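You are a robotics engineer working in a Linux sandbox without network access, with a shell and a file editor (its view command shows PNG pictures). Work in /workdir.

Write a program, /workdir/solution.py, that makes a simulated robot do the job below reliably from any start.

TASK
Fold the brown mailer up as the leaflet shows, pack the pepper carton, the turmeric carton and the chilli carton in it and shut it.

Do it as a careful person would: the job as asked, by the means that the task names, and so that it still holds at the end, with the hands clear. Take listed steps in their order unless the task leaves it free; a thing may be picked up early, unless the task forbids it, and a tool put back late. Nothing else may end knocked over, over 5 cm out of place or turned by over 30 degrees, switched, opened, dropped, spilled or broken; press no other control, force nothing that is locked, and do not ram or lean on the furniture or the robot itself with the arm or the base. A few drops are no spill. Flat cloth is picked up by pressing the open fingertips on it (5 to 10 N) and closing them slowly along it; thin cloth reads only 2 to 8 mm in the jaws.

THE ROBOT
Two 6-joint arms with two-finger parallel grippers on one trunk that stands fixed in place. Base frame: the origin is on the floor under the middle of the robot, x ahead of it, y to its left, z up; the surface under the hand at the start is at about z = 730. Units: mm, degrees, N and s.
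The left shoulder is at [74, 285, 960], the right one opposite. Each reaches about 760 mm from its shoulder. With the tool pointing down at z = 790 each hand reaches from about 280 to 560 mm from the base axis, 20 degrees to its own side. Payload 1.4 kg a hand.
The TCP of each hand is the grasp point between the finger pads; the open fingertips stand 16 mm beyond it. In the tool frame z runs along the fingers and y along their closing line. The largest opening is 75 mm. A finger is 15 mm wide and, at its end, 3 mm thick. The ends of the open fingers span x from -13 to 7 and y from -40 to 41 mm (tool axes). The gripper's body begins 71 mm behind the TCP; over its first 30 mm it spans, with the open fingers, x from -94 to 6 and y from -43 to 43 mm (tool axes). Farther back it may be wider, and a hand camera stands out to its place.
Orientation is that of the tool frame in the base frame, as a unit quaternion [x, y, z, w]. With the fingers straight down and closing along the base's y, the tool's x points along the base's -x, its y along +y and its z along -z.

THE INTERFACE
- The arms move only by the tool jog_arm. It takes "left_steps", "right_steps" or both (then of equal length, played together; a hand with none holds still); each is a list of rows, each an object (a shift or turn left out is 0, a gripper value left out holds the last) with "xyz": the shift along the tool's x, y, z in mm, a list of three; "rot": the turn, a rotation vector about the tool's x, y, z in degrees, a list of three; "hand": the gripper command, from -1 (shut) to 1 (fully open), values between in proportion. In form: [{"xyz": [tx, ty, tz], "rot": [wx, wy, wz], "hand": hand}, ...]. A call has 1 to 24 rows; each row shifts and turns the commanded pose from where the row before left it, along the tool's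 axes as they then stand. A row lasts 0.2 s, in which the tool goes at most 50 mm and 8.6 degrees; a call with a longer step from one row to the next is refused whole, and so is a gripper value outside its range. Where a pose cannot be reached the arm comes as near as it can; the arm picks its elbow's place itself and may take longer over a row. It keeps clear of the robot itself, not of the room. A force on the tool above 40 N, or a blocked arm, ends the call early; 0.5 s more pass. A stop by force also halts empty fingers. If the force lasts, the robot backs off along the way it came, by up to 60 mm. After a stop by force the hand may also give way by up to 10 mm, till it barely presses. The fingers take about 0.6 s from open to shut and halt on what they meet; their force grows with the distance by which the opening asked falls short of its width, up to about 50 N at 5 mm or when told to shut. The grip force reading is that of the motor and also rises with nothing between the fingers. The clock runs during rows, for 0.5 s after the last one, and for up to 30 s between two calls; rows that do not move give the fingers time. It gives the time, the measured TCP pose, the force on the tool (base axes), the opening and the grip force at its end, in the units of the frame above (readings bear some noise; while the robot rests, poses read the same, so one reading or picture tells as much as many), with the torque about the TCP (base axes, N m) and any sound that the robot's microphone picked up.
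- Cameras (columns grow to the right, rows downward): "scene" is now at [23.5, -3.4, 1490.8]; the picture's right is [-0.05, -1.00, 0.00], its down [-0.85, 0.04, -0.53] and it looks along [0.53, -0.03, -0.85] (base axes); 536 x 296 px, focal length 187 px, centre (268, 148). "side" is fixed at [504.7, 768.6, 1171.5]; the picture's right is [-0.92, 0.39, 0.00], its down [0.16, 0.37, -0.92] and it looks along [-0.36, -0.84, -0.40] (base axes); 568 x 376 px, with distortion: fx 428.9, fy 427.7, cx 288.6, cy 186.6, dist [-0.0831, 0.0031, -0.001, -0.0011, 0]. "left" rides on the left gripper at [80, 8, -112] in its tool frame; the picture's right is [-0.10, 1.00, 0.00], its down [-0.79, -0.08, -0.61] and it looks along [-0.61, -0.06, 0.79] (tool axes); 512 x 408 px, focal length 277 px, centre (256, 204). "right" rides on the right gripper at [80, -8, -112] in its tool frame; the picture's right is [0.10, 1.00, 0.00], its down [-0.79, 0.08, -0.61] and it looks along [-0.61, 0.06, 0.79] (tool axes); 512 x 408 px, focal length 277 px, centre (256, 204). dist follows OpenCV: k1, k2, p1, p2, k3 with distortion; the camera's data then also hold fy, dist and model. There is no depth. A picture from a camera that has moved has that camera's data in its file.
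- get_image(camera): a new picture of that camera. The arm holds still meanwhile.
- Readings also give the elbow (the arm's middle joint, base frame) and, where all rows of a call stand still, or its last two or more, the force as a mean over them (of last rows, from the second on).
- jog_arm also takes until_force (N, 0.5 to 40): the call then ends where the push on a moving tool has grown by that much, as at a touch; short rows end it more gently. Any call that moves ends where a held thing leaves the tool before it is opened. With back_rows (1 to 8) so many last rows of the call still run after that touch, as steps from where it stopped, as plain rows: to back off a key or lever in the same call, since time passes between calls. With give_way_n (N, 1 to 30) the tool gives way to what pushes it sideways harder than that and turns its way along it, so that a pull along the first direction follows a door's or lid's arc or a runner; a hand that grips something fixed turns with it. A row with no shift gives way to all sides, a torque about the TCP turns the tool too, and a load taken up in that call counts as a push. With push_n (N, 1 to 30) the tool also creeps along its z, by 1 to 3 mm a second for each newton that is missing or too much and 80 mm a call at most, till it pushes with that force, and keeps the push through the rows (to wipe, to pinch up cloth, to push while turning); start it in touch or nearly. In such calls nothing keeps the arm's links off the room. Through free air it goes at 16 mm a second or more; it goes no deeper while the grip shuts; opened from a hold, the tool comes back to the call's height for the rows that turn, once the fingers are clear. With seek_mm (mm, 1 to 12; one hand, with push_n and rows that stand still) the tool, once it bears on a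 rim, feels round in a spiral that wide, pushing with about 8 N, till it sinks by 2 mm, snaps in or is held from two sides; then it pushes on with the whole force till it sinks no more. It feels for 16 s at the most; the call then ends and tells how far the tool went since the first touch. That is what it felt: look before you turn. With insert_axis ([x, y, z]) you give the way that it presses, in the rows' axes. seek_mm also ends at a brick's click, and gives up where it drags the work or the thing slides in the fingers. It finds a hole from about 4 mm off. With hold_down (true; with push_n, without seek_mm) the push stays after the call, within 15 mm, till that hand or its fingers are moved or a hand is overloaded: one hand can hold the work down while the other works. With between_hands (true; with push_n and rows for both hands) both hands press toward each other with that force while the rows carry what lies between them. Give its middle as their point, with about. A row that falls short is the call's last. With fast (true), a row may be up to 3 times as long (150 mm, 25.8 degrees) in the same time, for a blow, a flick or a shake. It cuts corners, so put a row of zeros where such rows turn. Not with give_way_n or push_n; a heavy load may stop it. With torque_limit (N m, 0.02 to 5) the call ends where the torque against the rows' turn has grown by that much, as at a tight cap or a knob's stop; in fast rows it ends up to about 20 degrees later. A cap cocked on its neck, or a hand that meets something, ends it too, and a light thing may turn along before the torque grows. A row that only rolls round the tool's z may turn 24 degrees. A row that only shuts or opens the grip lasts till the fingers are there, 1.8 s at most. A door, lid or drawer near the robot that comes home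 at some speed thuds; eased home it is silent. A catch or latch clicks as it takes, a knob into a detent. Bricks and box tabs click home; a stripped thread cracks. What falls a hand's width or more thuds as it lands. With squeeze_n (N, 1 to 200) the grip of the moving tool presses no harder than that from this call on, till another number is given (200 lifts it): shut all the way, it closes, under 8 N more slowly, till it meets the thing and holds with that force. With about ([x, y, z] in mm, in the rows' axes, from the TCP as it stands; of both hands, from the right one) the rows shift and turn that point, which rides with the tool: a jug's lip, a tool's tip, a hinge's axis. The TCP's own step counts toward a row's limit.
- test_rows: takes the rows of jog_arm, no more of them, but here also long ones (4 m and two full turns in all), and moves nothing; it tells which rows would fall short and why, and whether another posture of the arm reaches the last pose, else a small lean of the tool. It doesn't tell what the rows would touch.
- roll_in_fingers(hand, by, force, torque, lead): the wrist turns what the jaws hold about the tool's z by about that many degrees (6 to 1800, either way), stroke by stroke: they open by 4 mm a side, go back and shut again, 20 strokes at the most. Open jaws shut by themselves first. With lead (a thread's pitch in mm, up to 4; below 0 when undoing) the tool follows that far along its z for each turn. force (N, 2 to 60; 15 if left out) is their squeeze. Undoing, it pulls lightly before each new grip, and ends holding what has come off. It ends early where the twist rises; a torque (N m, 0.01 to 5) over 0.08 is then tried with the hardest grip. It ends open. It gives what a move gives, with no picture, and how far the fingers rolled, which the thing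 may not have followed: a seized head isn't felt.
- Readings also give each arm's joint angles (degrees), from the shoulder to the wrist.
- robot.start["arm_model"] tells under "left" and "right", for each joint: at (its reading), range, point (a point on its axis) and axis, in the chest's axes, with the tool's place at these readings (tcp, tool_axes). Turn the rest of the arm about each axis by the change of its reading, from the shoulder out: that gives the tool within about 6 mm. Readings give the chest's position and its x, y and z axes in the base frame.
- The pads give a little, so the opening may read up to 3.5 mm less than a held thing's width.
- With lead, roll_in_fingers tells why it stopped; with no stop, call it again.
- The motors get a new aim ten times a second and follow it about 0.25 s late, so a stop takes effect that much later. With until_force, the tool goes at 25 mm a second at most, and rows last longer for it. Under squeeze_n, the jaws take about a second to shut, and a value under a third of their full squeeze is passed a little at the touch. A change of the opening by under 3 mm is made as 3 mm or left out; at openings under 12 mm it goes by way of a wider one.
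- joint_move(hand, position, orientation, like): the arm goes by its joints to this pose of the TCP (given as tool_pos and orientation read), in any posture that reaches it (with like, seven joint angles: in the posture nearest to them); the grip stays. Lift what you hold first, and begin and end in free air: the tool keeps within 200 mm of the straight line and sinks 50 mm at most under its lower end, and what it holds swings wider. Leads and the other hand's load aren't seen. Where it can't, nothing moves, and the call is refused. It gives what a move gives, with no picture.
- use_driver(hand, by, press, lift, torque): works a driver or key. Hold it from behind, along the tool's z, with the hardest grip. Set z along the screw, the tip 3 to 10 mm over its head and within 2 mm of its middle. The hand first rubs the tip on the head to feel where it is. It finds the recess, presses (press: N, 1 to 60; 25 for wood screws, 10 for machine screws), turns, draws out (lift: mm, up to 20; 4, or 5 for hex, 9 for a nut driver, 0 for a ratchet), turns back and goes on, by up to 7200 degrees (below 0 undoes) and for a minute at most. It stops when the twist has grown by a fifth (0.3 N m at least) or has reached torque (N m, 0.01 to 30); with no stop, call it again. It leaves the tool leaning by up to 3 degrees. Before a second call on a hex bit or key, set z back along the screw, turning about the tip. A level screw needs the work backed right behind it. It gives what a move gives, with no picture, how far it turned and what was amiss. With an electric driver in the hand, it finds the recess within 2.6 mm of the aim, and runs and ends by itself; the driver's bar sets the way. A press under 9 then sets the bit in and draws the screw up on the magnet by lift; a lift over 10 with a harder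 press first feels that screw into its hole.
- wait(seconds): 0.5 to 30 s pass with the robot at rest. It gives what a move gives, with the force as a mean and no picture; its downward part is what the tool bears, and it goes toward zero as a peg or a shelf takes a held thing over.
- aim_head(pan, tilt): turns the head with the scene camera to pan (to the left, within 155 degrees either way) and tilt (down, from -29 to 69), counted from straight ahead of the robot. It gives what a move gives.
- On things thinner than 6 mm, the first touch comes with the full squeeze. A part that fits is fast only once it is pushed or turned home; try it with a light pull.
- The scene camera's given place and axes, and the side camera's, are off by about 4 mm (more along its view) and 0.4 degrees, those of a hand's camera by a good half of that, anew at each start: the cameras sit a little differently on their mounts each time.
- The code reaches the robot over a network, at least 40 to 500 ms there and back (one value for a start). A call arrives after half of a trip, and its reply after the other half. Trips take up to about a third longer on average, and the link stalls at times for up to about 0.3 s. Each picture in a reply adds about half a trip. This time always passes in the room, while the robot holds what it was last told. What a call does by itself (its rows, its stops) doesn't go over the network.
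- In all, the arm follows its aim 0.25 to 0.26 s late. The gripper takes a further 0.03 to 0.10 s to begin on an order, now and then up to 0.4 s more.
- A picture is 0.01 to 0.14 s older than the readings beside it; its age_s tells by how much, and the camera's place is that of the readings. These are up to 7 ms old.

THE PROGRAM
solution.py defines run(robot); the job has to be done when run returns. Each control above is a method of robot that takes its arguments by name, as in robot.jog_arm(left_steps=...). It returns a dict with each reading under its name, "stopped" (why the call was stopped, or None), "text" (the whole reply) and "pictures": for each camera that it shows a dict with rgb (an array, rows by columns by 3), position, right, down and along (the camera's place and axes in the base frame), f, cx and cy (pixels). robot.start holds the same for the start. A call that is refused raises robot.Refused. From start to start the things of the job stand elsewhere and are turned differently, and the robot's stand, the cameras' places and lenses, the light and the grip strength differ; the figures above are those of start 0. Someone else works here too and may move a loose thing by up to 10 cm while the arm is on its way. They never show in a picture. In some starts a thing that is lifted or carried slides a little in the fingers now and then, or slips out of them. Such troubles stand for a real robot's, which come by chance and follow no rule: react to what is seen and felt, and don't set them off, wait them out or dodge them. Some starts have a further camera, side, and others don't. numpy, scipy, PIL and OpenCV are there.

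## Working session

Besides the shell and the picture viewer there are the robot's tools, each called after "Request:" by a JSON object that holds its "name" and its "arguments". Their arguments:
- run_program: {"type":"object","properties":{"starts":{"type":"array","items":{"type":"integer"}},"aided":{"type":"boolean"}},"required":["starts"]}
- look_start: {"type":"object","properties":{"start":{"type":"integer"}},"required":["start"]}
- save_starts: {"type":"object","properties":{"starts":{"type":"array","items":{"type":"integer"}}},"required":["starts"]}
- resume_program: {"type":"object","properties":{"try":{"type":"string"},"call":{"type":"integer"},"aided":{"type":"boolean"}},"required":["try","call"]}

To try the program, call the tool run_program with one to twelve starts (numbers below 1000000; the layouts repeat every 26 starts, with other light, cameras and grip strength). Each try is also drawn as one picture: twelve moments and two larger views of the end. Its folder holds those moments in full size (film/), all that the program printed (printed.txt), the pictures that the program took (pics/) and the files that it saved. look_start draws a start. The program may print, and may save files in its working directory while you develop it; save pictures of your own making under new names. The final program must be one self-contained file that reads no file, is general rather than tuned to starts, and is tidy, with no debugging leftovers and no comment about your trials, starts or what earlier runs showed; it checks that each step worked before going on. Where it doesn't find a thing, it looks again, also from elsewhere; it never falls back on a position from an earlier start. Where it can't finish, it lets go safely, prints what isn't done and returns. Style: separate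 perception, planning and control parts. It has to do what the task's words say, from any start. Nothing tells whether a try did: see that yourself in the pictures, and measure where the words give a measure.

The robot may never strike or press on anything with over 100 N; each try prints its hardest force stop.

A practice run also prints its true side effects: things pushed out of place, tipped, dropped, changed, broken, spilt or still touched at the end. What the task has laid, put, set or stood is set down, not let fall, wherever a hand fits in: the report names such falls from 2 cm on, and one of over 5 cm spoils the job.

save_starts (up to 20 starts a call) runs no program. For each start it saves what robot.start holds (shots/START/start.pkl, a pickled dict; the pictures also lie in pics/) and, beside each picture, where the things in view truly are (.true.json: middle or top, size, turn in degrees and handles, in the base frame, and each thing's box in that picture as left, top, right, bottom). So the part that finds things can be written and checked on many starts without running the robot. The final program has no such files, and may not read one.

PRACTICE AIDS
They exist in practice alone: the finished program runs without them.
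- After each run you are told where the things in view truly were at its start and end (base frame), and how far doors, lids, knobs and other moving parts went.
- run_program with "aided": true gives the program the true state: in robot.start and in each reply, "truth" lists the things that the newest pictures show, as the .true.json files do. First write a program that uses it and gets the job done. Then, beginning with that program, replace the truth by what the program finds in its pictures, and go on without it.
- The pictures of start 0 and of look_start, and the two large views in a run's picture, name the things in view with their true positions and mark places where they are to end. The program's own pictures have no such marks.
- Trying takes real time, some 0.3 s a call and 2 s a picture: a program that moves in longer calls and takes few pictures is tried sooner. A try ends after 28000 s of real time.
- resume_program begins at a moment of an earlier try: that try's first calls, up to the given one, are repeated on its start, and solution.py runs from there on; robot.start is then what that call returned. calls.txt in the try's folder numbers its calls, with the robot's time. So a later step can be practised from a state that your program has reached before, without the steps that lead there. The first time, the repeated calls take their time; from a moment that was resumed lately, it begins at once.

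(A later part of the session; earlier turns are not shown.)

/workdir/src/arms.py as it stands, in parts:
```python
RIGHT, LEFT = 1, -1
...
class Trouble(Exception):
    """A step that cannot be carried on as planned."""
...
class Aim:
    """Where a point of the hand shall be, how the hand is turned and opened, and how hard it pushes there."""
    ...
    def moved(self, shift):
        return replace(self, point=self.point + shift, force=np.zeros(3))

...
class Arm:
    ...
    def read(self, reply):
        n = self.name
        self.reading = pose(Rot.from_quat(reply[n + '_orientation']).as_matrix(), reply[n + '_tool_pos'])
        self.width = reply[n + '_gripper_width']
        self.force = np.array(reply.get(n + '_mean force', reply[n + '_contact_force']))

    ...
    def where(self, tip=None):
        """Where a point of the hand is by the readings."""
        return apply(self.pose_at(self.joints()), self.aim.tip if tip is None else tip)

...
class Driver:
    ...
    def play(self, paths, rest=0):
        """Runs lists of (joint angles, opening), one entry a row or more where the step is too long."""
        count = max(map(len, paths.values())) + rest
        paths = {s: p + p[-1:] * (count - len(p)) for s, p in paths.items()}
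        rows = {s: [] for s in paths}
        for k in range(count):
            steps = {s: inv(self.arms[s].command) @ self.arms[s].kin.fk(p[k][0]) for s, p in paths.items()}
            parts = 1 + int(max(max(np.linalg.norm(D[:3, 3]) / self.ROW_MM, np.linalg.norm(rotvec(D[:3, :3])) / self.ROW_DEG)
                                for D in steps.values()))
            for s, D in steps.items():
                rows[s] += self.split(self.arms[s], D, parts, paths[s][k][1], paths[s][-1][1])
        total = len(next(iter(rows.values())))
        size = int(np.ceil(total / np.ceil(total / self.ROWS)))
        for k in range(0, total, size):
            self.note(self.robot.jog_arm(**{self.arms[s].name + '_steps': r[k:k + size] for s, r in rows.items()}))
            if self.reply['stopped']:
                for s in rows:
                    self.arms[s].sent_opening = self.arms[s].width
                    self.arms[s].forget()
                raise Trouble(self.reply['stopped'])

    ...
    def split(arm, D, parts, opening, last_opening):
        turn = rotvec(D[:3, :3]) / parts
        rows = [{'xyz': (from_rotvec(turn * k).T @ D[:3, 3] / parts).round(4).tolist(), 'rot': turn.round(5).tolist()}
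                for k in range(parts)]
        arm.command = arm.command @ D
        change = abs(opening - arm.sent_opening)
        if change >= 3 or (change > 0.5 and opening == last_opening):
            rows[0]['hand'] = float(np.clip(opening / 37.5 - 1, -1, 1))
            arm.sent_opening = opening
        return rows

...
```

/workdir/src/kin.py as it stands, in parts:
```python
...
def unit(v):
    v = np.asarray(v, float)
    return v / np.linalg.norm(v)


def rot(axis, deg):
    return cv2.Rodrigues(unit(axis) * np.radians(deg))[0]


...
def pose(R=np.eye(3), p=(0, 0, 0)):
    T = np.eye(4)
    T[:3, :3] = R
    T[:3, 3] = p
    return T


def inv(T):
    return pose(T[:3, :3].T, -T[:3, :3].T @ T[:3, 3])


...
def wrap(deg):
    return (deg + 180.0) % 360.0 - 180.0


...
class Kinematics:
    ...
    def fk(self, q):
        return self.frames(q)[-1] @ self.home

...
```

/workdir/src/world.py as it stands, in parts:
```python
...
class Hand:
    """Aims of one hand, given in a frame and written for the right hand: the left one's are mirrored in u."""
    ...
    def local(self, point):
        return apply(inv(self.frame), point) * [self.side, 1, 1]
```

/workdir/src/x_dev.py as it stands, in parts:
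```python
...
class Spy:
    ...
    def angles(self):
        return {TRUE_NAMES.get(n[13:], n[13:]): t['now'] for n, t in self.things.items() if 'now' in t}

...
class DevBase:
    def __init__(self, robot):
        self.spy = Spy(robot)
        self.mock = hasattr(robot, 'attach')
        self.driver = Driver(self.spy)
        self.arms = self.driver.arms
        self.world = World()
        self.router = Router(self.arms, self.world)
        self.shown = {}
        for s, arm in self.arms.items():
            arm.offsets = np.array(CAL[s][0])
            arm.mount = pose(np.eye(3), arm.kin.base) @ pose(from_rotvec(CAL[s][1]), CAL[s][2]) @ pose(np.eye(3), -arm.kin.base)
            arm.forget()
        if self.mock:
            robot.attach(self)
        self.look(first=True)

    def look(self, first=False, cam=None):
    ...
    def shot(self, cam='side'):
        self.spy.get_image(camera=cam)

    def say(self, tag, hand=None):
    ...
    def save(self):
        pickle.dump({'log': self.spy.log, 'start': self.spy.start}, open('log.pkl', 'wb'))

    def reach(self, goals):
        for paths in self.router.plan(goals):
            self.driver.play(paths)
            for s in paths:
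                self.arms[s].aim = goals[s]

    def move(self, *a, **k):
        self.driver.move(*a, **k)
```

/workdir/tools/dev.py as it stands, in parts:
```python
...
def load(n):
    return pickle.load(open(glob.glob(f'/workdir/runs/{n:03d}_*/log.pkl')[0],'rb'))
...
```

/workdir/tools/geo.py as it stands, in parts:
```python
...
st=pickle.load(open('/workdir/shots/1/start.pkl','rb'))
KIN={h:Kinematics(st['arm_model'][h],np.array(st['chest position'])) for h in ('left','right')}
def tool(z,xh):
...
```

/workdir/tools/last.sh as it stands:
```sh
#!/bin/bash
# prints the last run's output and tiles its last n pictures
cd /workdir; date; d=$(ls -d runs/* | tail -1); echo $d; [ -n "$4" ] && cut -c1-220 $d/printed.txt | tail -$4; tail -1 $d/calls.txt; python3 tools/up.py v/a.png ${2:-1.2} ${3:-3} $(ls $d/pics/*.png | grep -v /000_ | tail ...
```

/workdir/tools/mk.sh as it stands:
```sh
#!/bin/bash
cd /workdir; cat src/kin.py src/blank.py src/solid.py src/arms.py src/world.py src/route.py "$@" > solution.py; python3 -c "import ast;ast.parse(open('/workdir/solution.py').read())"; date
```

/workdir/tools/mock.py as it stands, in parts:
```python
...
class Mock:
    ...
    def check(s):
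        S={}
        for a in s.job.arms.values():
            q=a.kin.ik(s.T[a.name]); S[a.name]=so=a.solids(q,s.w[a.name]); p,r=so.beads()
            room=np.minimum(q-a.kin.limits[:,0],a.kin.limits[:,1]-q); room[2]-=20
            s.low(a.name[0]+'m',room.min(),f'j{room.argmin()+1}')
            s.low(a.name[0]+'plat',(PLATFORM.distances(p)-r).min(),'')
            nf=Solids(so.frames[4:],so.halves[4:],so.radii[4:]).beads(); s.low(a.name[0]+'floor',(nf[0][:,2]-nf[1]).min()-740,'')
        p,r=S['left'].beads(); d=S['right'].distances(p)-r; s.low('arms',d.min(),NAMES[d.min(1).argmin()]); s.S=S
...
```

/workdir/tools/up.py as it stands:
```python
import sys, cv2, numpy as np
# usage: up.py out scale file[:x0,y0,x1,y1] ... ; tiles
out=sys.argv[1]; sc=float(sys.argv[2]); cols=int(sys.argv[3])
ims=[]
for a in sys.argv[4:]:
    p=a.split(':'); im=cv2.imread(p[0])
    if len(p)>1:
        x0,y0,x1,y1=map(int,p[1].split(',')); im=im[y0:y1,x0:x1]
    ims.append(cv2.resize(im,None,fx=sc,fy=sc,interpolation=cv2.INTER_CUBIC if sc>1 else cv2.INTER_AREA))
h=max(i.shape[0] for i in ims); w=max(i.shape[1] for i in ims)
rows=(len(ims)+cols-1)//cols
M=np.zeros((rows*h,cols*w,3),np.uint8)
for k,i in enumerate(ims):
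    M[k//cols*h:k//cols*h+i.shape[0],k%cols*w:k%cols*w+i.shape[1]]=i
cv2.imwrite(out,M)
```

```bash
cd /workdir && cat > src/x_ops.py <<'E'


def polar(hand, hinge, out):
    """Aims about a level crease: radius, fold angle, and a push toward the crease."""
    hinge, out = np.array([*hinge, 0.0]), np.array([*out, 0.0])

    def at(radius, angle, push=0.0, lift=0.0, down=0.0, **style):
        ray = out * np.cos(np.radians(angle)) + Z * np.sin(np.radians(angle))
        return hand(*(hinge + radius * ray + lift * Z), force=-push * ray - down * Z, **style)
    return at


class Job(DevBase):
    def hand(self, side, **style):
        return Hand(self.world.mailer, side, **style)

    def hold(self, hand, u, v, others=None, force=14.0):
        self.reach({hand.side: hand(u, v, 22), **(others or {})})
        self.move({hand.side: [hand(u, v, 3), hand(u, v, 1, force=(0, 0, -force))]}, speed=40, rest=1)

    def lift(self, side, height=25):
        self.move({side: self.arms[side].aim.moved(height * Z)})

    def drag(self, centre, yaw):
        M = self.world.mailer
        turn = wrap(yaw - np.degrees(np.arctan2(M[1, 0], M[0, 0])))
        shift = np.array([*centre, M[2, 3]]) - M[:3, 3]
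        frames = [pose(rot(Z, turn * t) @ M[:3, :3], M[:3, 3] + shift * t) for t in np.linspace(0, 1, 7)]
        at = lambda F, s, z, **k: Hand(F, s, camera=-70, lean=(0, -6), tip=(7, 0, 16))(108, 0, z, **k)
        self.reach({s: at(M, s, 22) for s in self.arms})
        ways = {}
        for s in self.arms:
            ways[s] = [at(M, s, 3), at(M, s, 1, force=(0, 0, -8))]
            for F0, F1 in zip(frames, frames[1:]):
                aim = at(F1, s, 1, force=(0, 0, -8))
                ways[s].append(replace(aim, force=aim.force + 3 * unit(aim.point - at(F0, s, 1).point)))
        self.move(ways, speed=40, rest=2)
        self.say('dragged', [Hand(frames[-1], s) for s in self.arms])
        self.move({s: at(frames[-1], s, 25) for s in self.arms})
        self.world.mailer = frames[-1]
        self.look()

    def flip(self, name, hand, at, radius, angle=70, push=5.0):
        self.reach({hand.side: at(radius + 7, 0, lift=20)})
        self.move({hand.side: [at(radius + 7, 0, lift=3), at(radius + 7, 0, lift=-4)]}, speed=40, rest=1)
        z = hand.local(self.arms[hand.side].where())[2]
        self.say('touch', hand)
        self.move({hand.side: [at(radius + 7, 0, lift=z, down=1), at(radius, 0, lift=z, push=push, down=2)]}, speed=25, rest=1)
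        self.say('edge', hand)
        self.move({hand.side: [at(radius, a, lift=(z + 1) * np.cos(np.radians(a)) - 1, push=push) for a in np.linspace(0, angle, 11)[1:]]}, speed=35)
        self.world.angles[name] = angle
        self.say('flipped', hand)
        self.move({hand.side: at(radius + 25, angle - 15)})
        self.world.angles[name] = angle / 2
        self.say('let go', hand)
        self.look()

    def flip_front(self):
        holder = self.hand(LEFT, lean=(25, 15), camera=-70, tip=(0, 0, 16))
        hand = self.hand(RIGHT, lean=(14, 4), camera=10, tip=(7, -3, 16))
        at = polar(hand, (26, -46), (0, -1))
        self.hold(holder, 12, -15, {RIGHT: at(59, 0, lift=20)})
        self.say('hold', holder)
        self.flip('front', hand, at, 52, 60)
        self.lift(LEFT)

    def flip_wing(self):
        holder = self.hand(LEFT, lean=(20, -22), camera=-70, tip=(7, 0, 16))
        hand = self.hand(RIGHT, lean=(-4, -15), camera=-100, tip=(7, 3, 16))
        at = polar(hand, (77, 146), (1, 0))
        self.hold(holder, -25, 140, {RIGHT: at(51, 0, lift=20)})
        self.say('hold', holder)
        self.flip('wingR', hand, at, 44, 55)
        self.lift(LEFT)

    def fold_back(self):
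        A = self.world.angles
        holder = self.hand(LEFT, lean=(5, -45), camera=-10, tip=(0, 0, 16))
        hand = self.hand(RIGHT, lean=(52, 0), camera=-90, tip=(2, 0, 16))
        at = polar(hand, (66, 46), (0, 1))
        self.hold(holder, 5, -25, {RIGHT: hand(138, 145, 22)})
        self.say('hold', holder)
        self.move({RIGHT: [hand(135, 145, 5), hand(98, 145, 4)]}, speed=50)
        self.say('under', hand)
        self.move({RIGHT: [hand(70, 143, 14), at(66, 18)]}, speed=40)
        A['back'] = 25
        self.say('lifted', hand)
        self.move({RIGHT: [at(66, a, lean=(52, a / 8)) for a in (30, 45, 60, 75)]})
        A['back'] = 80
        self.say('b80', hand)
        if not self.mock: self.shot()
        upper = [at(40, a, lean=(52, 10)) for a in (80, 95, 110)] + [at(40, 128, lean=(45, 8))]
        self.move({RIGHT: upper})
        A['back'] = 135
        self.say('b135', hand)
        if not self.mock: self.shot()
        self.move({LEFT: [holder(5, -30, 14), holder(25, -70, 60), holder(175, -70, 70, lean=(20, -30))]}, speed=120)
        self.say('unheld', [hand, holder])
        lower = [at(40, 140, lean=(30, 5)), at(40, 152, lean=(15, 0)), at(40, 163, lean=(12, 0))]
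        self.move({RIGHT: lower}, rest=1)
        A['back'] = 165
        self.say('b165', hand)
        if not self.mock: self.shot()
        self.move({RIGHT: lower[-2::-1] + upper[::-1] + [at(40, 60, lean=(52, 10)), hand(135, 75, 45, lean=(52, 10))]}, speed=100)
        A['back'] = 90
        self.say('back free', hand)
        self.look()

    def fold_front(self):
        A = self.world.angles
        holder = self.hand(LEFT, lean=(38, -14), camera=0, tip=(7, 0, 16))
        hand = self.hand(RIGHT, lean=(25, -22), camera=20, tip=(3, 0, 16))
        at = polar(hand, (35, -46), (0, -1))
        self.hold(holder, 25, 20, {RIGHT: hand(35, -112, 20)})
        self.say('hold', holder)
        way = [hand(35, -104, 6), at(46, 8), at(42, 25), at(38, 45), at(37, 65), at(37, 85)]
        self.move({RIGHT: way})
        A['front'] = 92
        self.say('f90', hand)
        more = [at(38, 105), at(38, 125), at(38, 145, lean=(20, -18)), at(38, 163, lean=(15, -14))]
        self.move({RIGHT: more}, rest=1)
        A['front'] = 165
        self.say('f165', hand)
        if not self.mock: self.shot()
        self.move({RIGHT: more[-2::-1] + [at(37, 85), at(45, 50)]}, speed=100)
        A['front'] = 90
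        self.say('front free', hand)
        self.lift(LEFT)
        self.look()
E
cat > src/x_run.py <<'E'


def checkpoint(job, name):
    if not job.mock:
        state = dict(arms={s: (a.command, a.aim.__dict__, a.sent_opening, a.mount, a.offsets) for s, a in job.arms.items()}, world=job.world.__dict__,
                     things=job.spy.things, calls=job.before + len(job.spy.log), model=job.spy.start['arm_model'])
        pickle.dump(state, open(f'cp_{name}.pkl', 'wb'))
        print('== checkpoint', name, state['calls'])


def run(robot):
    state = pickle.loads(bytes.fromhex(RESUME)) if RESUME else None
    if state:
        robot.start.setdefault('arm_model', state['model'])
        robot.start['truth'] = list(state['things'].values())
    job = Job(robot)
    job.before = 0
    if state:
        job.before = state['calls']
        job.world.__dict__.update(state['world'])
        for s, (command, aim, opening, mount, offsets) in state['arms'].items():
            a = job.arms[s]
            a.command, a.aim, a.sent_opening, a.mount, a.offsets = command, Aim(**aim), opening, mount, offsets
            if job.mock:
                robot.T[a.name], robot.w[a.name] = command, opening
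    names = [n for n, _ in STEPS]
    try:
        for name, step in STEPS[names.index(FIRST) if FIRST else 0:names.index(LAST) + 1 if LAST else None]:
            checkpoint(job, name)
            if job.mock: print('==', name)
            step(job)
        checkpoint(job, names[names.index(LAST) + 1] if LAST and LAST != names[-1] else 'end')
    except Trouble as t:
        print('TROUBLE', t)
        job.say('trouble')
    job.shot()
    job.save()
E
cat > src/x_steps.py <<'E'


STEPS = [('drag', lambda j: j.drag((392, 15), -90)), ('flip_front', Job.flip_front), ('flip_wing', Job.flip_wing),
         ('back', Job.fold_back), ('front', Job.fold_front), ('ears', None)]
E
cat > tools/x.sh <<'E'
#!/bin/bash
# x.sh FIRST LAST [run number to resume from]
cd /workdir
python3 - "$@" > /tmp/x_head.py <<'P'
import sys,glob,pickle
first,last=[a if a!='-' else '' for a in sys.argv[1:3]]
res=''
if len(sys.argv)>3:
    f=glob.glob(f'/workdir/runs/{int(sys.argv[3]):03d}_*/cp_{first}.pkl')[0]; res=open(f,'rb').read().hex()
    print('resume',f.split('/')[3],'call',pickle.load(open(f,'rb'))['calls'],file=sys.stderr)
print(f'\nFIRST,LAST,RESUME={first!r},{last!r},{res!r}')
P
tools/mk.sh src/x_dev.py src/x_ops.py src/x_steps.py /tmp/x_head.py src/x_run.py
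E
chmod +x tools/x.sh; tools/x.sh - front && time python3 tools/mock.py flipped b80 b135 b165 f165
```

```text
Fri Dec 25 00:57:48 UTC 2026
== drag
  2    8s dragged         
== flip_front
  5   15s hold            Traceback (most recent call last):
  File "/workdir/tools/mock.py", line 70, in <module>
    try: G['run'](m)
         ~~~~~~~~^^^
  File "solution.py", line 796, in run
    step(job)
    ~~~~^^^^^
  File "solution.py", line 694, in flip_front
    self.flip('front', hand, at, 52, 60)
    ~~~~~~~~~^^^^^^^^^^^^^^^^^^^^^^^^^^^
  File "solution.py", line 675, in flip
    self.move({hand.side: [at(radius + 7, 0, lift=3), at(radius + 7, 0, lift=-4)]}, speed=40, rest=1)
    ~~~~~~~~~^^^^^^^^^^^^^^^^^^^^^^^^^^^^^^^^^^^^^^^^^^^^^^^^^^^^^^^^^^^^^^^^^^^^^^^^^^^^^^^^^^^^^^^^
  File "solution.py", line 630, in move
    self.driver.move(*a, **k)
    ~~~~~~~~~~~~~~~~^^^^^^^^^
  File "solution.py", line 340, in move
    self.play(paths, rest)
    ~~~~~~~~~^^^^^^^^^^^^^
  File "solution.py", line 363, in play
    self.note(self.robot.jog_arm(**{self.arms[s].name + '_steps': r[k:k + size] for s, r in rows.items()}))
              ~~~~~~~~~~~~~~~~~~^^^^^^^^^^^^^^^^^^^^^^^^^^^^^^^^^^^^^^^^^^^^^^^^^^^^^^^^^^^^^^^^^^^^^^^^^^
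  File "solution.py", line 559, in call
    r = getattr(self.robot, name)(**k)
  File "/workdir/tools/mock.py", line 61, in jog_arm
    s.t+=.2; s.check()
             ~~~~~~~^^
  File "/workdir/tools/mock.py", line 24, in check
    q=a.kin.ik(s.T[a.name]); S[a.name]=so=a.solids(q,s.w[a.name]); p,r=so.beads()
                                          ~~~~~~~~^^^^^^^^^^^^^^^
  File "solution.py", line 309, in solids
    return self.shape.solids(q + self.offsets, opening, self.mount)
                             ~~^~~~~~~~~~~~~~
TypeError: unsupported operand type(s) for +: 'NoneType' and 'float'

real	0m1.504s
user	0m1.505s
sys	0m0.092s
```

```bash
cd /workdir && python3 - <<'E'
s=open('src/arms.py').read()
s=s.replace('''            steps = {s: inv(self.arms[s].command) @ self.arms[s].kin.fk(p[k][0]) for s, p in paths.items()}
''','''            poses = {s: self.arms[s].kin.fk(p[k][0]) for s, p in paths.items()}
            steps = {s: inv(self.arms[s].command) @ T for s, T in poses.items()}
''')
s=s.replace('''paths[s][k][1], paths[s][-1][1])
''','''paths[s][k][1], paths[s][-1][1])
                self.arms[s].command = poses[s]
''')
s=s.replace('''        arm.command = arm.command @ D
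''','')
open('src/arms.py','w').write(s)
E
tools/x.sh - front && time python3 tools/mock.py flipped b80 b135 b165 f165
```

```text
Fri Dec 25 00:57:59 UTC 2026
== drag
  2    8s dragged         
== flip_front
  5   15s hold              !!lfloor=4
  7   18s touch             !!lfloor=4
  8   20s edge              !!lfloor=4
  9   23s flipped         r[front:f0:-2]   !!lfloor=4 arms=20j5
 10   25s let go            !!lfloor=4
== flip_wing
 13   34s hold              !!lfloor=3
 15   37s touch             !!lfloor=3
 16   39s edge              !!lfloor=3 arms=19body
 17   42s flipped         r[wingR:f0:-2]   !!lfloor=3 arms=10body
 18   43s let go            !!lfloor=3 arms=21body
== back
 21   51s hold            l[front:f4:-7]   !!lfloor=-4
 22   53s under           r[wingR:f1:-2] l[front:f4:-7]   !!lfloor=-4
 23   56s lifted          r[lid:f1:-3 wingR:f4:-5] l[front:f4:-7]   !!lfloor=-4
 24   58s b80             r[lid:f0:1 wingR:f0:1] l[front:f4:-7]   !!lfloor=-4
 25   61s b135            r[back:f0:4] l[front:f4:-7 tuck:body:7]   !!lfloor=-4
TROUBLE the left hand does not reach [322. 147. 808.]
 25   61s trouble         r[back:f0:4] l[front:f4:-7 tuck:body:7]   !!lfloor=-4
time 61
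real	0m4.283s
user	0m4.384s
sys	0m0.092s
```

```bash
cd /workdir && sed -i 's/so.frames\[4:\],so.halves\[4:\],so.radii\[4:\]/so.frames[10:],so.halves[10:],so.radii[10:]/' tools/mock.py && python3 - <<'E'
s=open('src/x_ops.py').read()
s=s.replace("holder = self.hand(LEFT, lean=(20, -22), camera=-70, tip=(7, 0, 16))","holder = self.hand(LEFT, lean=(26, -22), camera=-85, tip=(7, 0, 16))").replace("self.hold(holder, -25, 140,","self.hold(holder, -15, 140,")
s=s.replace("holder = self.hand(LEFT, lean=(5, -45), camera=-10, tip=(0, 0, 16))","holder = self.hand(LEFT, lean=(12, -41), camera=-10, tip=(0, 0, 16))").replace("self.hold(holder, 5, -25, {RIGHT: hand(138","self.hold(holder, 5, -21, {RIGHT: hand(138")
s=s.replace("[holder(5, -30, 14), holder(25, -70, 60), holder(175, -70, 70, lean=(20, -30))]","[holder(7, -26, 14), holder(25, -70, 60, lean=(15, -35)), holder(175, -50, 70, lean=(10, -10))]")
open('src/x_ops.py','w').write(s)
E
tools/x.sh - front && time python3 tools/mock.py flipped b80 b135 b165 f165
```

```text
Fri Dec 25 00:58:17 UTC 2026
== drag
  2    8s dragged         
== flip_front
  5   15s hold            
  7   18s touch           
  8   20s edge            
  9   23s flipped         r[front:f0:-2]   !!arms=20j5
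 10   25s let go          
== flip_wing
 13   34s hold            
 15   37s touch           
 16   39s edge            
 17   42s flipped         r[wingR:f0:-2] 
 18   43s let go          
== back
 21   51s hold            l[front:f4:-7] 
 22   53s under           r[wingR:f1:-2] l[front:f4:-7] 
 23   56s lifted          r[lid:f1:-3 wingR:f4:-5] l[front:f4:-7] 
 24   58s b80             r[lid:f0:1 wingR:f0:1] l[front:f4:-7] 
 25   60s b135            r[back:f0:4] l[front:f4:-7 lid:body:-2 tuck:body:-5] 
 26   64s unheld          r[back:f0:4] 
 27   66s b165            r[back:f0:2 lid:f0:7] 
 28   70s back free       
== front
 31   80s hold            l[tuck:j5:-3]   !!rplat=3
 32   83s f90             r[front:f0:2] l[front:body:-5 tuck:j5:-3 fearL:body:-3]   !!rplat=7 arms=14f4
 33   86s f165            r[front:f0:2] l[front:f2:-3 tuck:j5:-3]   !!arms=-18body
 34   88s front free      l[front:body:-5 tuck:j5:-3 fearL:body:-4]   !!arms=-13body
time 90
real	0m5.948s
user	0m6.097s
sys	0m0.044s
```

View /workdir/v/m.png

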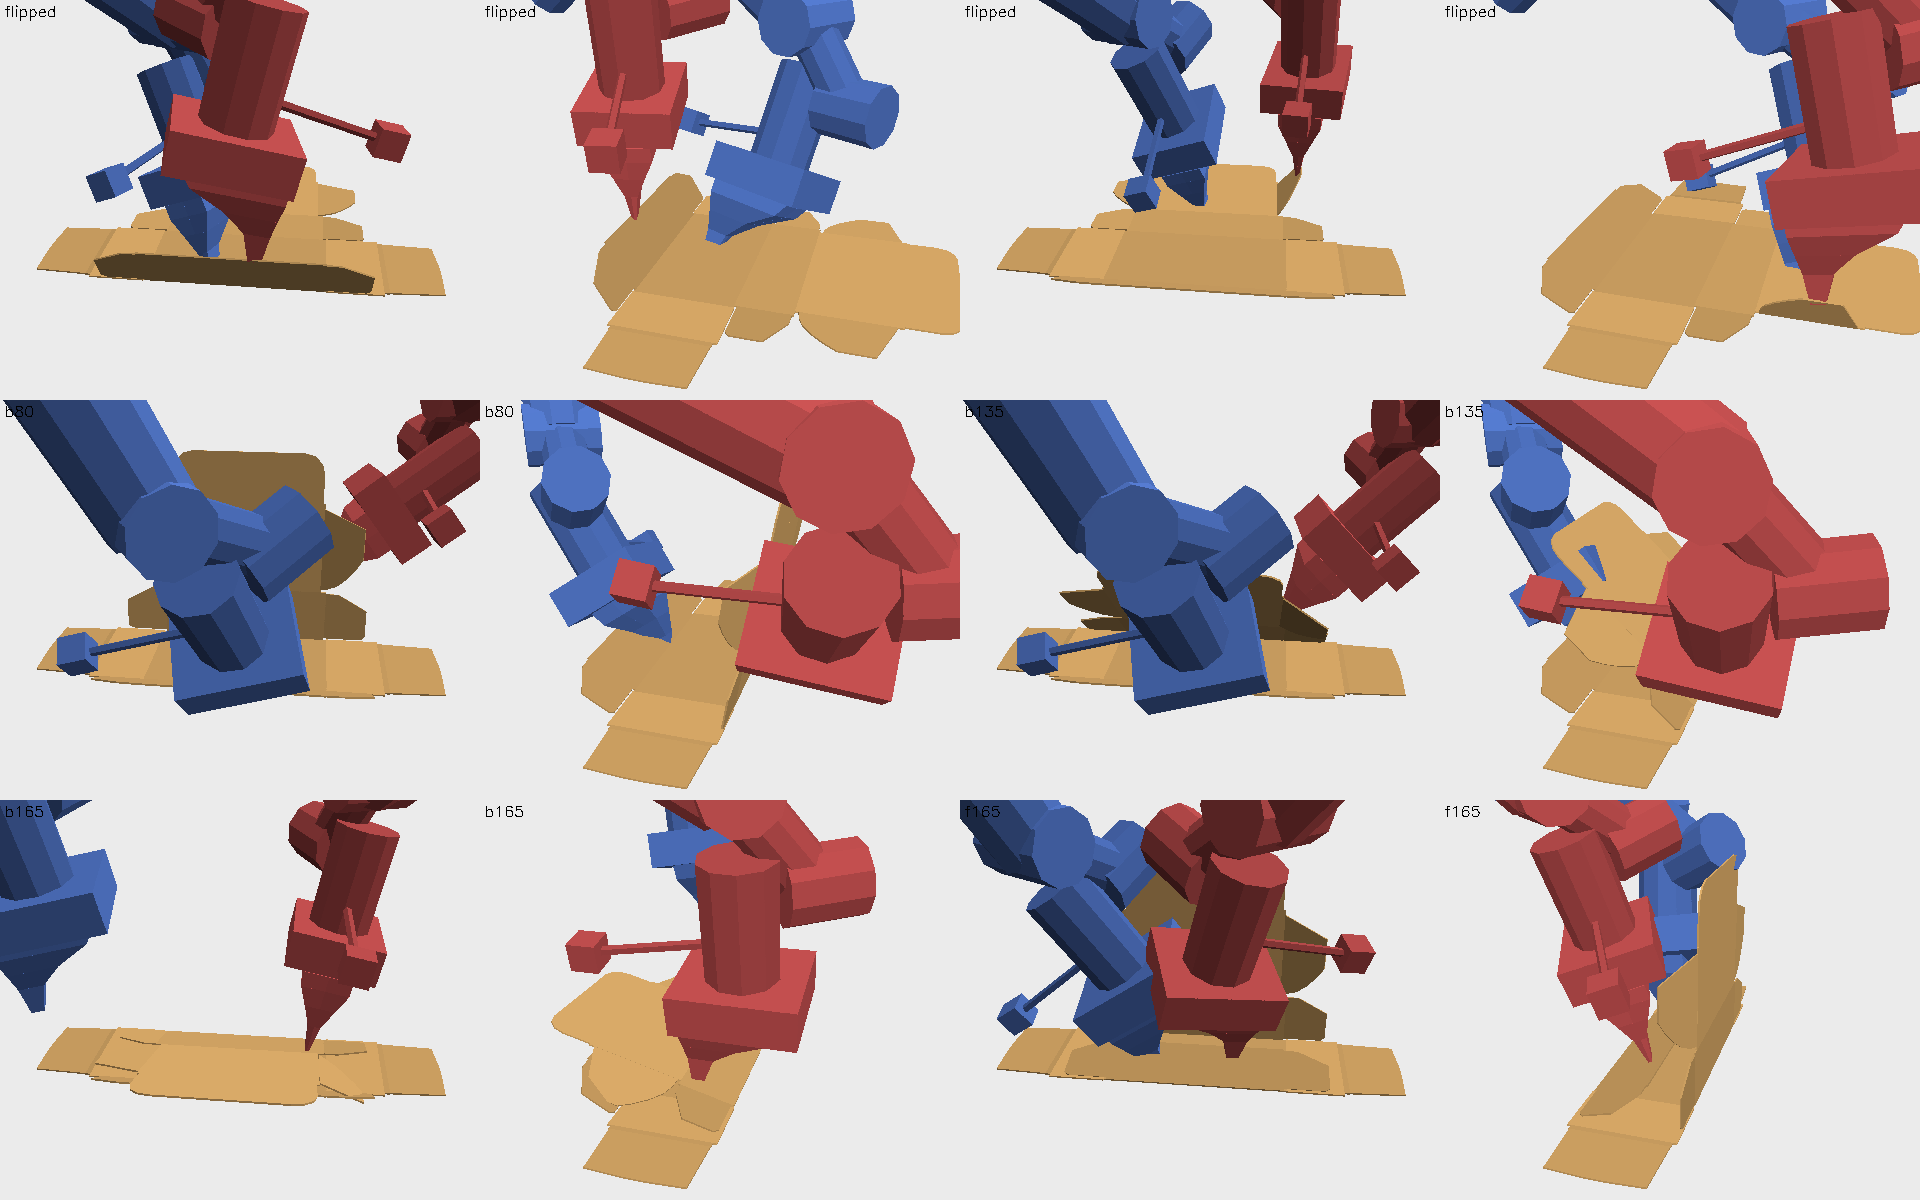

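```bash
cd /workdir && tools/x.sh - back
```

```text
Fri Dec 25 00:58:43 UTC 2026
```

Request:
{"name": "run_program", "arguments": {"starts": [1], "aided": true}}

```text
start 1: the program crashed; ended at 0 s after 0 calls; force stops 0; side effects: none; picture: runs/010_start1/film.png
truly, at the start (base frame, mm): brown mailer middle [401.0, 5.0, 741.0], turned -45.0 degrees; pepper carton middle [256.0, 248.0, 748.0], turned -132.0 degrees; brown mailer inside top [404.0, 8.0, 742.0], turned -45.0 degrees; turmeric carton middle [552.0, -187.0, 748.0], turned -11.0 degrees; chilli carton middle [677.0, -146.0, 748.0], turned -64.0 degrees; brown mailer front wall middle [350.0, -46.0, 741.0], turned to 0.0 degrees (shut 90.0, open 0.0); brown mailer right front ear middle [424.0, -117.0, 741.0], turned to -0.0 degrees (shut 90.0, open 0.0); brown mailer left inner wall middle [282.0, 124.0, 741.0], turned to -0.0 degrees (shut 90.0, open 0.0); brown mailer left wall top middle [302.0, 104.0, 741.0], turned to -0.0 degrees (shut 90.0, open 0.0); brown mailer left outer wall middle [322.0, 84.0, 741.0], turned to 0.0 degrees (shut 90.0, open 0.0); brown mailer left back ear middle [378.0, 128.0, 741.0], turned to 0.0 degrees (shut 90.0, open 0.0); brown mailer left front ear middle [278.0, 28.0, 741.0], turned to -0.0 degrees (shut 90.0, open 0.0); brown mailer left lid wing middle [434.0, 175.0, 741.0], turned to 0.0 degrees (shut 90.0, open 0.0); brown mailer right outer wall middle [480.0, -74.0, 741.0], turned to 0.0 degrees (shut 90.0, open 0.0); brown mailer right wall top middle [500.0, -94.0, 741.0], turned to -0.0 degrees (shut 90.0, open 0.0); brown mailer back wall middle [452.0, 56.0, 741.0], turned to -0.0 degrees (shut 90.0, open 0.0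)
truly, at the end (base frame, mm): brown mailer middle [401.0, 5.0, 741.0], turned -45.0 degrees; pepper carton middle [256.0, 248.0, 748.0], turned -132.0 degrees; brown mailer inside top [404.0, 8.0, 742.0], turned -45.0 degrees; turmeric carton middle [552.0, -187.0, 748.0], turned -11.0 degrees; chilli carton middle [677.0, -146.0, 748.0], turned -64.0 degrees; brown mailer front wall middle [350.0, -46.0, 741.0], turned to 0.0 degrees (shut 90.0, open 0.0); brown mailer right front ear middle [424.0, -117.0, 741.0], turned to -0.0 degrees (shut 90.0, open 0.0); brown mailer left inner wall middle [282.0, 124.0, 741.0], turned to -0.0 degrees (shut 90.0, open 0.0); brown mailer left wall top middle [302.0, 104.0, 741.0], turned to -0.0 degrees (shut 90.0, open 0.0); brown mailer left outer wall middle [322.0, 84.0, 741.0], turned to 0.0 degrees (shut 90.0, open 0.0); brown mailer left back ear middle [378.0, 128.0, 741.0], turned to 0.0 degrees (shut 90.0, open 0.0); brown mailer left front ear middle [278.0, 28.0, 741.0], turned to -0.0 degrees (shut 90.0, open 0.0); brown mailer left lid wing middle [434.0, 175.0, 741.0], turned to 0.0 degrees (shut 90.0, open 0.0); brown mailer right outer wall middle [480.0, -74.0, 741.0], turned to 0.0 degrees (shut 90.0, open 0.0); brown mailer right wall top middle [500.0, -94.0, 741.0], turned to -0.0 degrees (shut 90.0, open 0.0); brown mailer back wall middle [452.0, 56.0, 741.0], turned to -0.0 degrees (shut 90.0, open 0.0)
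truly, parts that move: brown mailer front wall turns from 90 (shut) to 0 (open) degrees: 0 at the start, 0 to 0 on the way, 0 at the end; brown mailer right front ear turns from 90 (shut) to 0 (open) degrees: -0 at the start, -0 to -0 on the way, -0 at the end; brown mailer left inner wall turns from 90 (shut) to 0 (open) degrees: -0 at the start, -0 to -0 on the way, -0 at the end; brown mailer left wall top turns from 90 (shut) to 0 (open) degrees: -0 at the start, -0 to -0 on the way, -0 at the end; brown mailer left outer wall turns from 90 (shut) to 0 (open) degrees: 0 at the start, 0 to 0 on the way, 0 at the end; brown mailer left back ear turns from 90 (shut) to 0 (open) degrees: 0 at the start, 0 to 0 on the way, 0 at the end; brown mailer left front ear turns from 90 (shut) to 0 (open) degrees: -0 at the start, -0 to -0 on the way, -0 at the end; brown mailer left lid wing turns from 90 (shut) to 0 (open) degrees: 0 at the start, 0 to 0 on the way, 0 at the end
Traceback (most recent call last):
  File "solution.py", line 782, in run
    job = Job(robot)
  File "solution.py", line 591, in __init__
    robot.attach(self)
    ~~~~~~~~~~~~^^^^^^
TypeError: Robot.__getattr__.<locals>.call() takes 0 positional arguments but 1 was given
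```

```bash
cd /workdir && tools/last.sh 4 1.3 2 60
```

```text
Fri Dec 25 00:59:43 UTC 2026
runs/010_start1
Traceback (most recent call last):
  File "solution.py", line 782, in run
    job = Job(robot)
  File "solution.py", line 591, in __init__
    robot.attach(self)
    ~~~~~~~~~~~~^^^^^^
TypeError: Robot.__getattr__.<locals>.call() takes 0 positional arguments but 1 was giventail: cannot open 'runs/010_start1/calls.txt' for reading: No such file or directory
Traceback (most recent call last):
  File "/workdir/tools/up.py", line 10, in <module>
    h=max(i.shape[0] for i in ims); w=max(i.shape[1] for i in ims)
ValueError: max() iterable argument is empty
```

View /workdir/v/a.png

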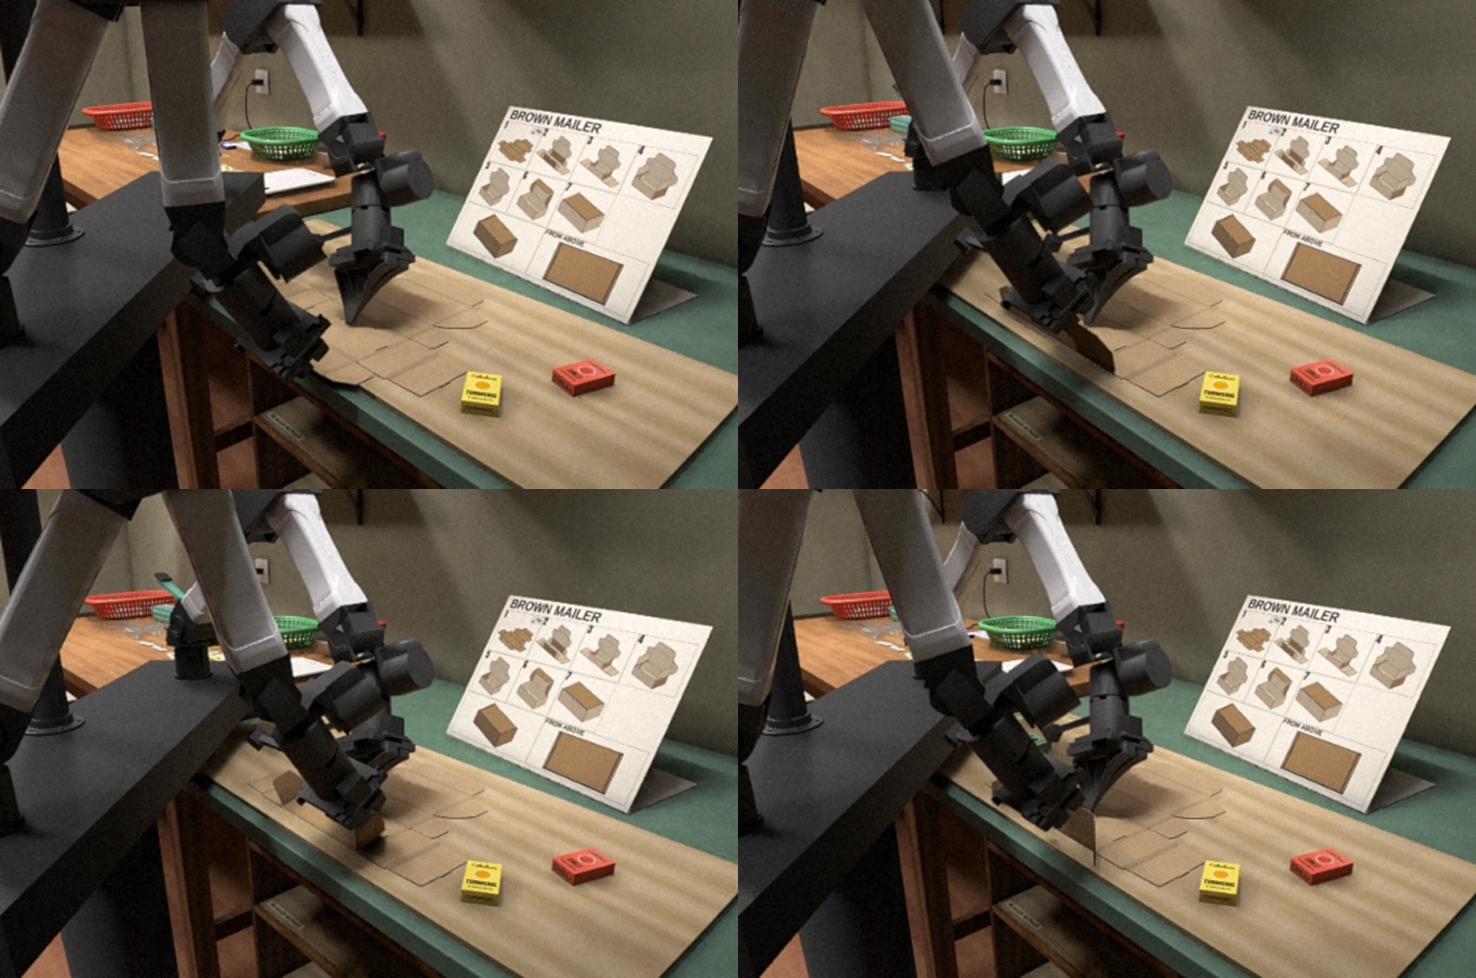

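```bash
cd /workdir && sed -i "s/self.mock = hasattr(robot, 'attach')/self.mock = type(robot).__name__ == 'Mock'/" src/x_dev.py && python3 - <<'E'
s=open('src/x_ops.py').read()
s=s.replace("    def flip(self, name, hand, at, radius, angle=70, push=5.0):\n","""    def flip(self, name, hand, at, radius, angle=70):
        for push in (5.0, 8.0):
            self.flip_once(name, hand, at, radius, angle, push)
            if self.world.angles[name] > 10:
                return
        raise Trouble('no flip')

    def flip_once(self, name, hand, at, radius, angle, push):
""")
s=s.replace("""        self.say('let go', hand)
        self.look()
""","""        self.look(cam=hand.side == RIGHT and 'right' or 'left')
        self.say('let go', hand)
""")
open('src/x_ops.py','w').write(s)
E
tools/x.sh - back; python3 tools/mock.py | tail -3
```

```text
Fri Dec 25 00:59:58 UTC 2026
 27   66s b165            r[back:f0:2 lid:f0:7] 
 28   70s back free       
time 70
```

Request:
{"name": "run_program", "arguments": {"starts": [1], "aided": true}}

```text
start 1: the program ran to its end; ended at 38 s after 19 calls; force stops 0; side effects: parcel is still touched; picture: runs/011_start1/film.png
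truly, at the start (base frame, mm): brown mailer middle [401.0, 5.0, 741.0], turned -45.0 degrees; pepper carton middle [256.0, 248.0, 748.0], turned -132.0 degrees; brown mailer inside top [404.0, 8.0, 742.0], turned -45.0 degrees; turmeric carton middle [552.0, -187.0, 748.0], turned -11.0 degrees; chilli carton middle [677.0, -146.0, 748.0], turned -64.0 degrees; brown mailer front wall middle [350.0, -46.0, 741.0], turned to 0.0 degrees (shut 90.0, open 0.0); brown mailer right front ear middle [424.0, -117.0, 741.0], turned to -0.0 degrees (shut 90.0, open 0.0); brown mailer left inner wall middle [282.0, 124.0, 741.0], turned to -0.0 degrees (shut 90.0, open 0.0); brown mailer left wall top middle [302.0, 104.0, 741.0], turned to -0.0 degrees (shut 90.0, open 0.0); brown mailer left outer wall middle [322.0, 84.0, 741.0], turned to 0.0 degrees (shut 90.0, open 0.0); brown mailer left back ear middle [378.0, 128.0, 741.0], turned to 0.0 degrees (shut 90.0, open 0.0); brown mailer left front ear middle [278.0, 28.0, 741.0], turned to -0.0 degrees (shut 90.0, open 0.0); brown mailer left lid wing middle [434.0, 175.0, 741.0], turned to 0.0 degrees (shut 90.0, open 0.0); brown mailer right outer wall middle [480.0, -74.0, 741.0], turned to 0.0 degrees (shut 90.0, open 0.0); brown mailer right wall top middle [500.0, -94.0, 741.0], turned to -0.0 degrees (shut 90.0, open 0.0); brown mailer back wall middle [452.0, 56.0, 741.0], turned to -0.0 degrees (shut 90.0, open 0.0)
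truly, at the end (base frame, mm): brown mailer middle [388.0, 12.0, 741.0], turned -79.0 degrees; pepper carton middle [256.0, 248.0, 748.0], turned -132.0 degrees; brown mailer inside top [392.0, 13.0, 742.0], turned -79.0 degrees; turmeric carton middle [552.0, -187.0, 748.0], turned -11.0 degrees; chilli carton middle [677.0, -146.0, 748.0], turned -64.0 degrees; brown mailer front wall middle [318.0, -2.0, 741.0], turned to 0.0 degrees (shut 90.0, open 0.0); sample parcel work board middle [449.0, 53.0, 735.0], turned -45.0 degrees; brown mailer back wall middle [459.0, 26.0, 741.0], turned to 0.0 degrees (shut 90.0, open 0.0); brown mailer left outer wall middle [366.0, 122.0, 741.0], turned to 0.1 degrees (shut 90.0, open 0.0); brown mailer left front ear middle [299.0, 99.0, 741.0], turned to 0.1 degrees (shut 90.0, open 0.0); brown mailer right front ear middle [340.0, -103.0, 741.0], turned to 0.1 degrees (shut 90.0, open 0.0); brown mailer left back ear middle [436.0, 127.0, 741.0], turned to 0.1 degrees (shut 90.0, open 0.0); brown mailer left wall top middle [360.0, 149.0, 741.0], turned to 0.3 degrees (shut 90.0, open 0.0); brown mailer right outer wall middle [410.0, -98.0, 741.0], turned to 0.1 degrees (shut 90.0, open 0.0); brown mailer right back ear middle [477.0, -75.0, 741.0], turned to 0.1 degrees (shut 90.0, open 0.0); brown mailer left inner wall middle [355.0, 177.0, 741.0], turned to -0.0 degrees (shut 90.0, open 0.0)
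truly, parts that move: brown mailer front wall turns from 90 (shut) to 0 (open) degrees: 0 at the start, 0 to 2.1 on the way, 0 at the end; brown mailer right front ear turns from 90 (shut) to 0 (open) degrees: -0 at the start, -0 to 0.1 on the way, 0.1 at the end; brown mailer left inner wall turns from 90 (shut) to 0 (open) degrees: -0 at the start, -0 to -0 on the way, -0 at the end; brown mailer left wall top turns from 90 (shut) to 0 (open) degrees: -0 at the start, -0 to 0.3 on the way, 0.3 at the end; brown mailer left outer wall turns from 90 (shut) to 0 (open) degrees: 0 at the start, 0 to 0.1 on the way, 0.1 at the end; brown mailer left back ear turns from 90 (shut) to 0 (open) degrees: 0 at the start, 0 to 0.1 on the way, 0.1 at the end; brown mailer left front ear turns from 90 (shut) to 0 (open) degrees: -0 at the start, -0 to 0.1 on the way, 0.1 at the end; brown mailer left lid wing turns from 90 (shut) to 0 (open) degrees: 0 at the start, 0 to 0 on the way, 0 at the end
== checkpoint drag 0
#2 8s dragged M388,12,-78  |r [107.1   6.4  -0.3] F[-1.  5.  7.] |l [109.4  -7.    1.1] F[ 1. -5.  7.]
== checkpoint flip_front 3
#6 18s hold M388,12,-79  |l [ 14.  -16.1  -0.3] F[ 2.  0. 16.]
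#8 20s touch M388,12,-79  |r [  27.6 -105.1   -1.7] F[ 2. -3.  4.]
#9 22s edge M388,12,-79  |r [ 26.9 -95.5  -0.3] F[ 1. -6.  2.]
#10 25s flipped M388,12,-79 front=1 |r [ 26.  -64.8  42.7] F[ 1. -4.  1.]
#12 27s let go M388,12,-79  |r [  27.9 -100.8   53.8] F[-2.  3. -1.]
#14 30s touch M388,12,-79  |r [  27.9 -104.5   -2.1] F[ 1. -0.  6.]
#15 32s edge M388,12,-79 front=2 |r [ 27.7 -94.7   0.8] F[ 1. -9.  0.]
#16 35s flipped M388,12,-79 front=0 |r [ 26.  -60.1  42.1] F[ 2. -3. -0.]
#18 37s let go M388,12,-79  |r [ 27.3 -99.7  53.7] F[-1.  3. -1.]
TROUBLE no flip
#18 37s trouble M388,12,-79
```

```bash
cd /workdir && tools/last.sh 6 1.1 3 60
```

```text
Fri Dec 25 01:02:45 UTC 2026
runs/011_start1
== checkpoint drag 0
#2 8s dragged M388,12,-78  |r [107.1   6.4  -0.3] F[-1.  5.  7.] |l [109.4  -7.    1.1] F[ 1. -5.  7.]
== checkpoint flip_front 3
#6 18s hold M388,12,-79  |l [ 14.  -16.1  -0.3] F[ 2.  0. 16.]
#8 20s touch M388,12,-79  |r [  27.6 -105.1   -1.7] F[ 2. -3.  4.]
#9 22s edge M388,12,-79  |r [ 26.9 -95.5  -0.3] F[ 1. -6.  2.]
#10 25s flipped M388,12,-79 front=1 |r [ 26.  -64.8  42.7] F[ 1. -4.  1.]
#12 27s let go M388,12,-79  |r [  27.9 -100.8   53.8] F[-2.  3. -1.]
#14 30s touch M388,12,-79  |r [  27.9 -104.5   -2.1] F[ 1. -0.  6.]
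#15 32s edge M388,12,-79 front=2 |r [ 27.7 -94.7   0.8] F[ 1. -9.  0.]
#16 35s flipped M388,12,-79 front=0 |r [ 26.  -60.1  42.1] F[ 2. -3. -0.]
#18 37s let go M388,12,-79  |r [ 27.3 -99.7  53.7] F[-1.  3. -1.]
TROUBLE no flip
#18 37s trouble M388,12,-79 
19 37.5 s get_image
```

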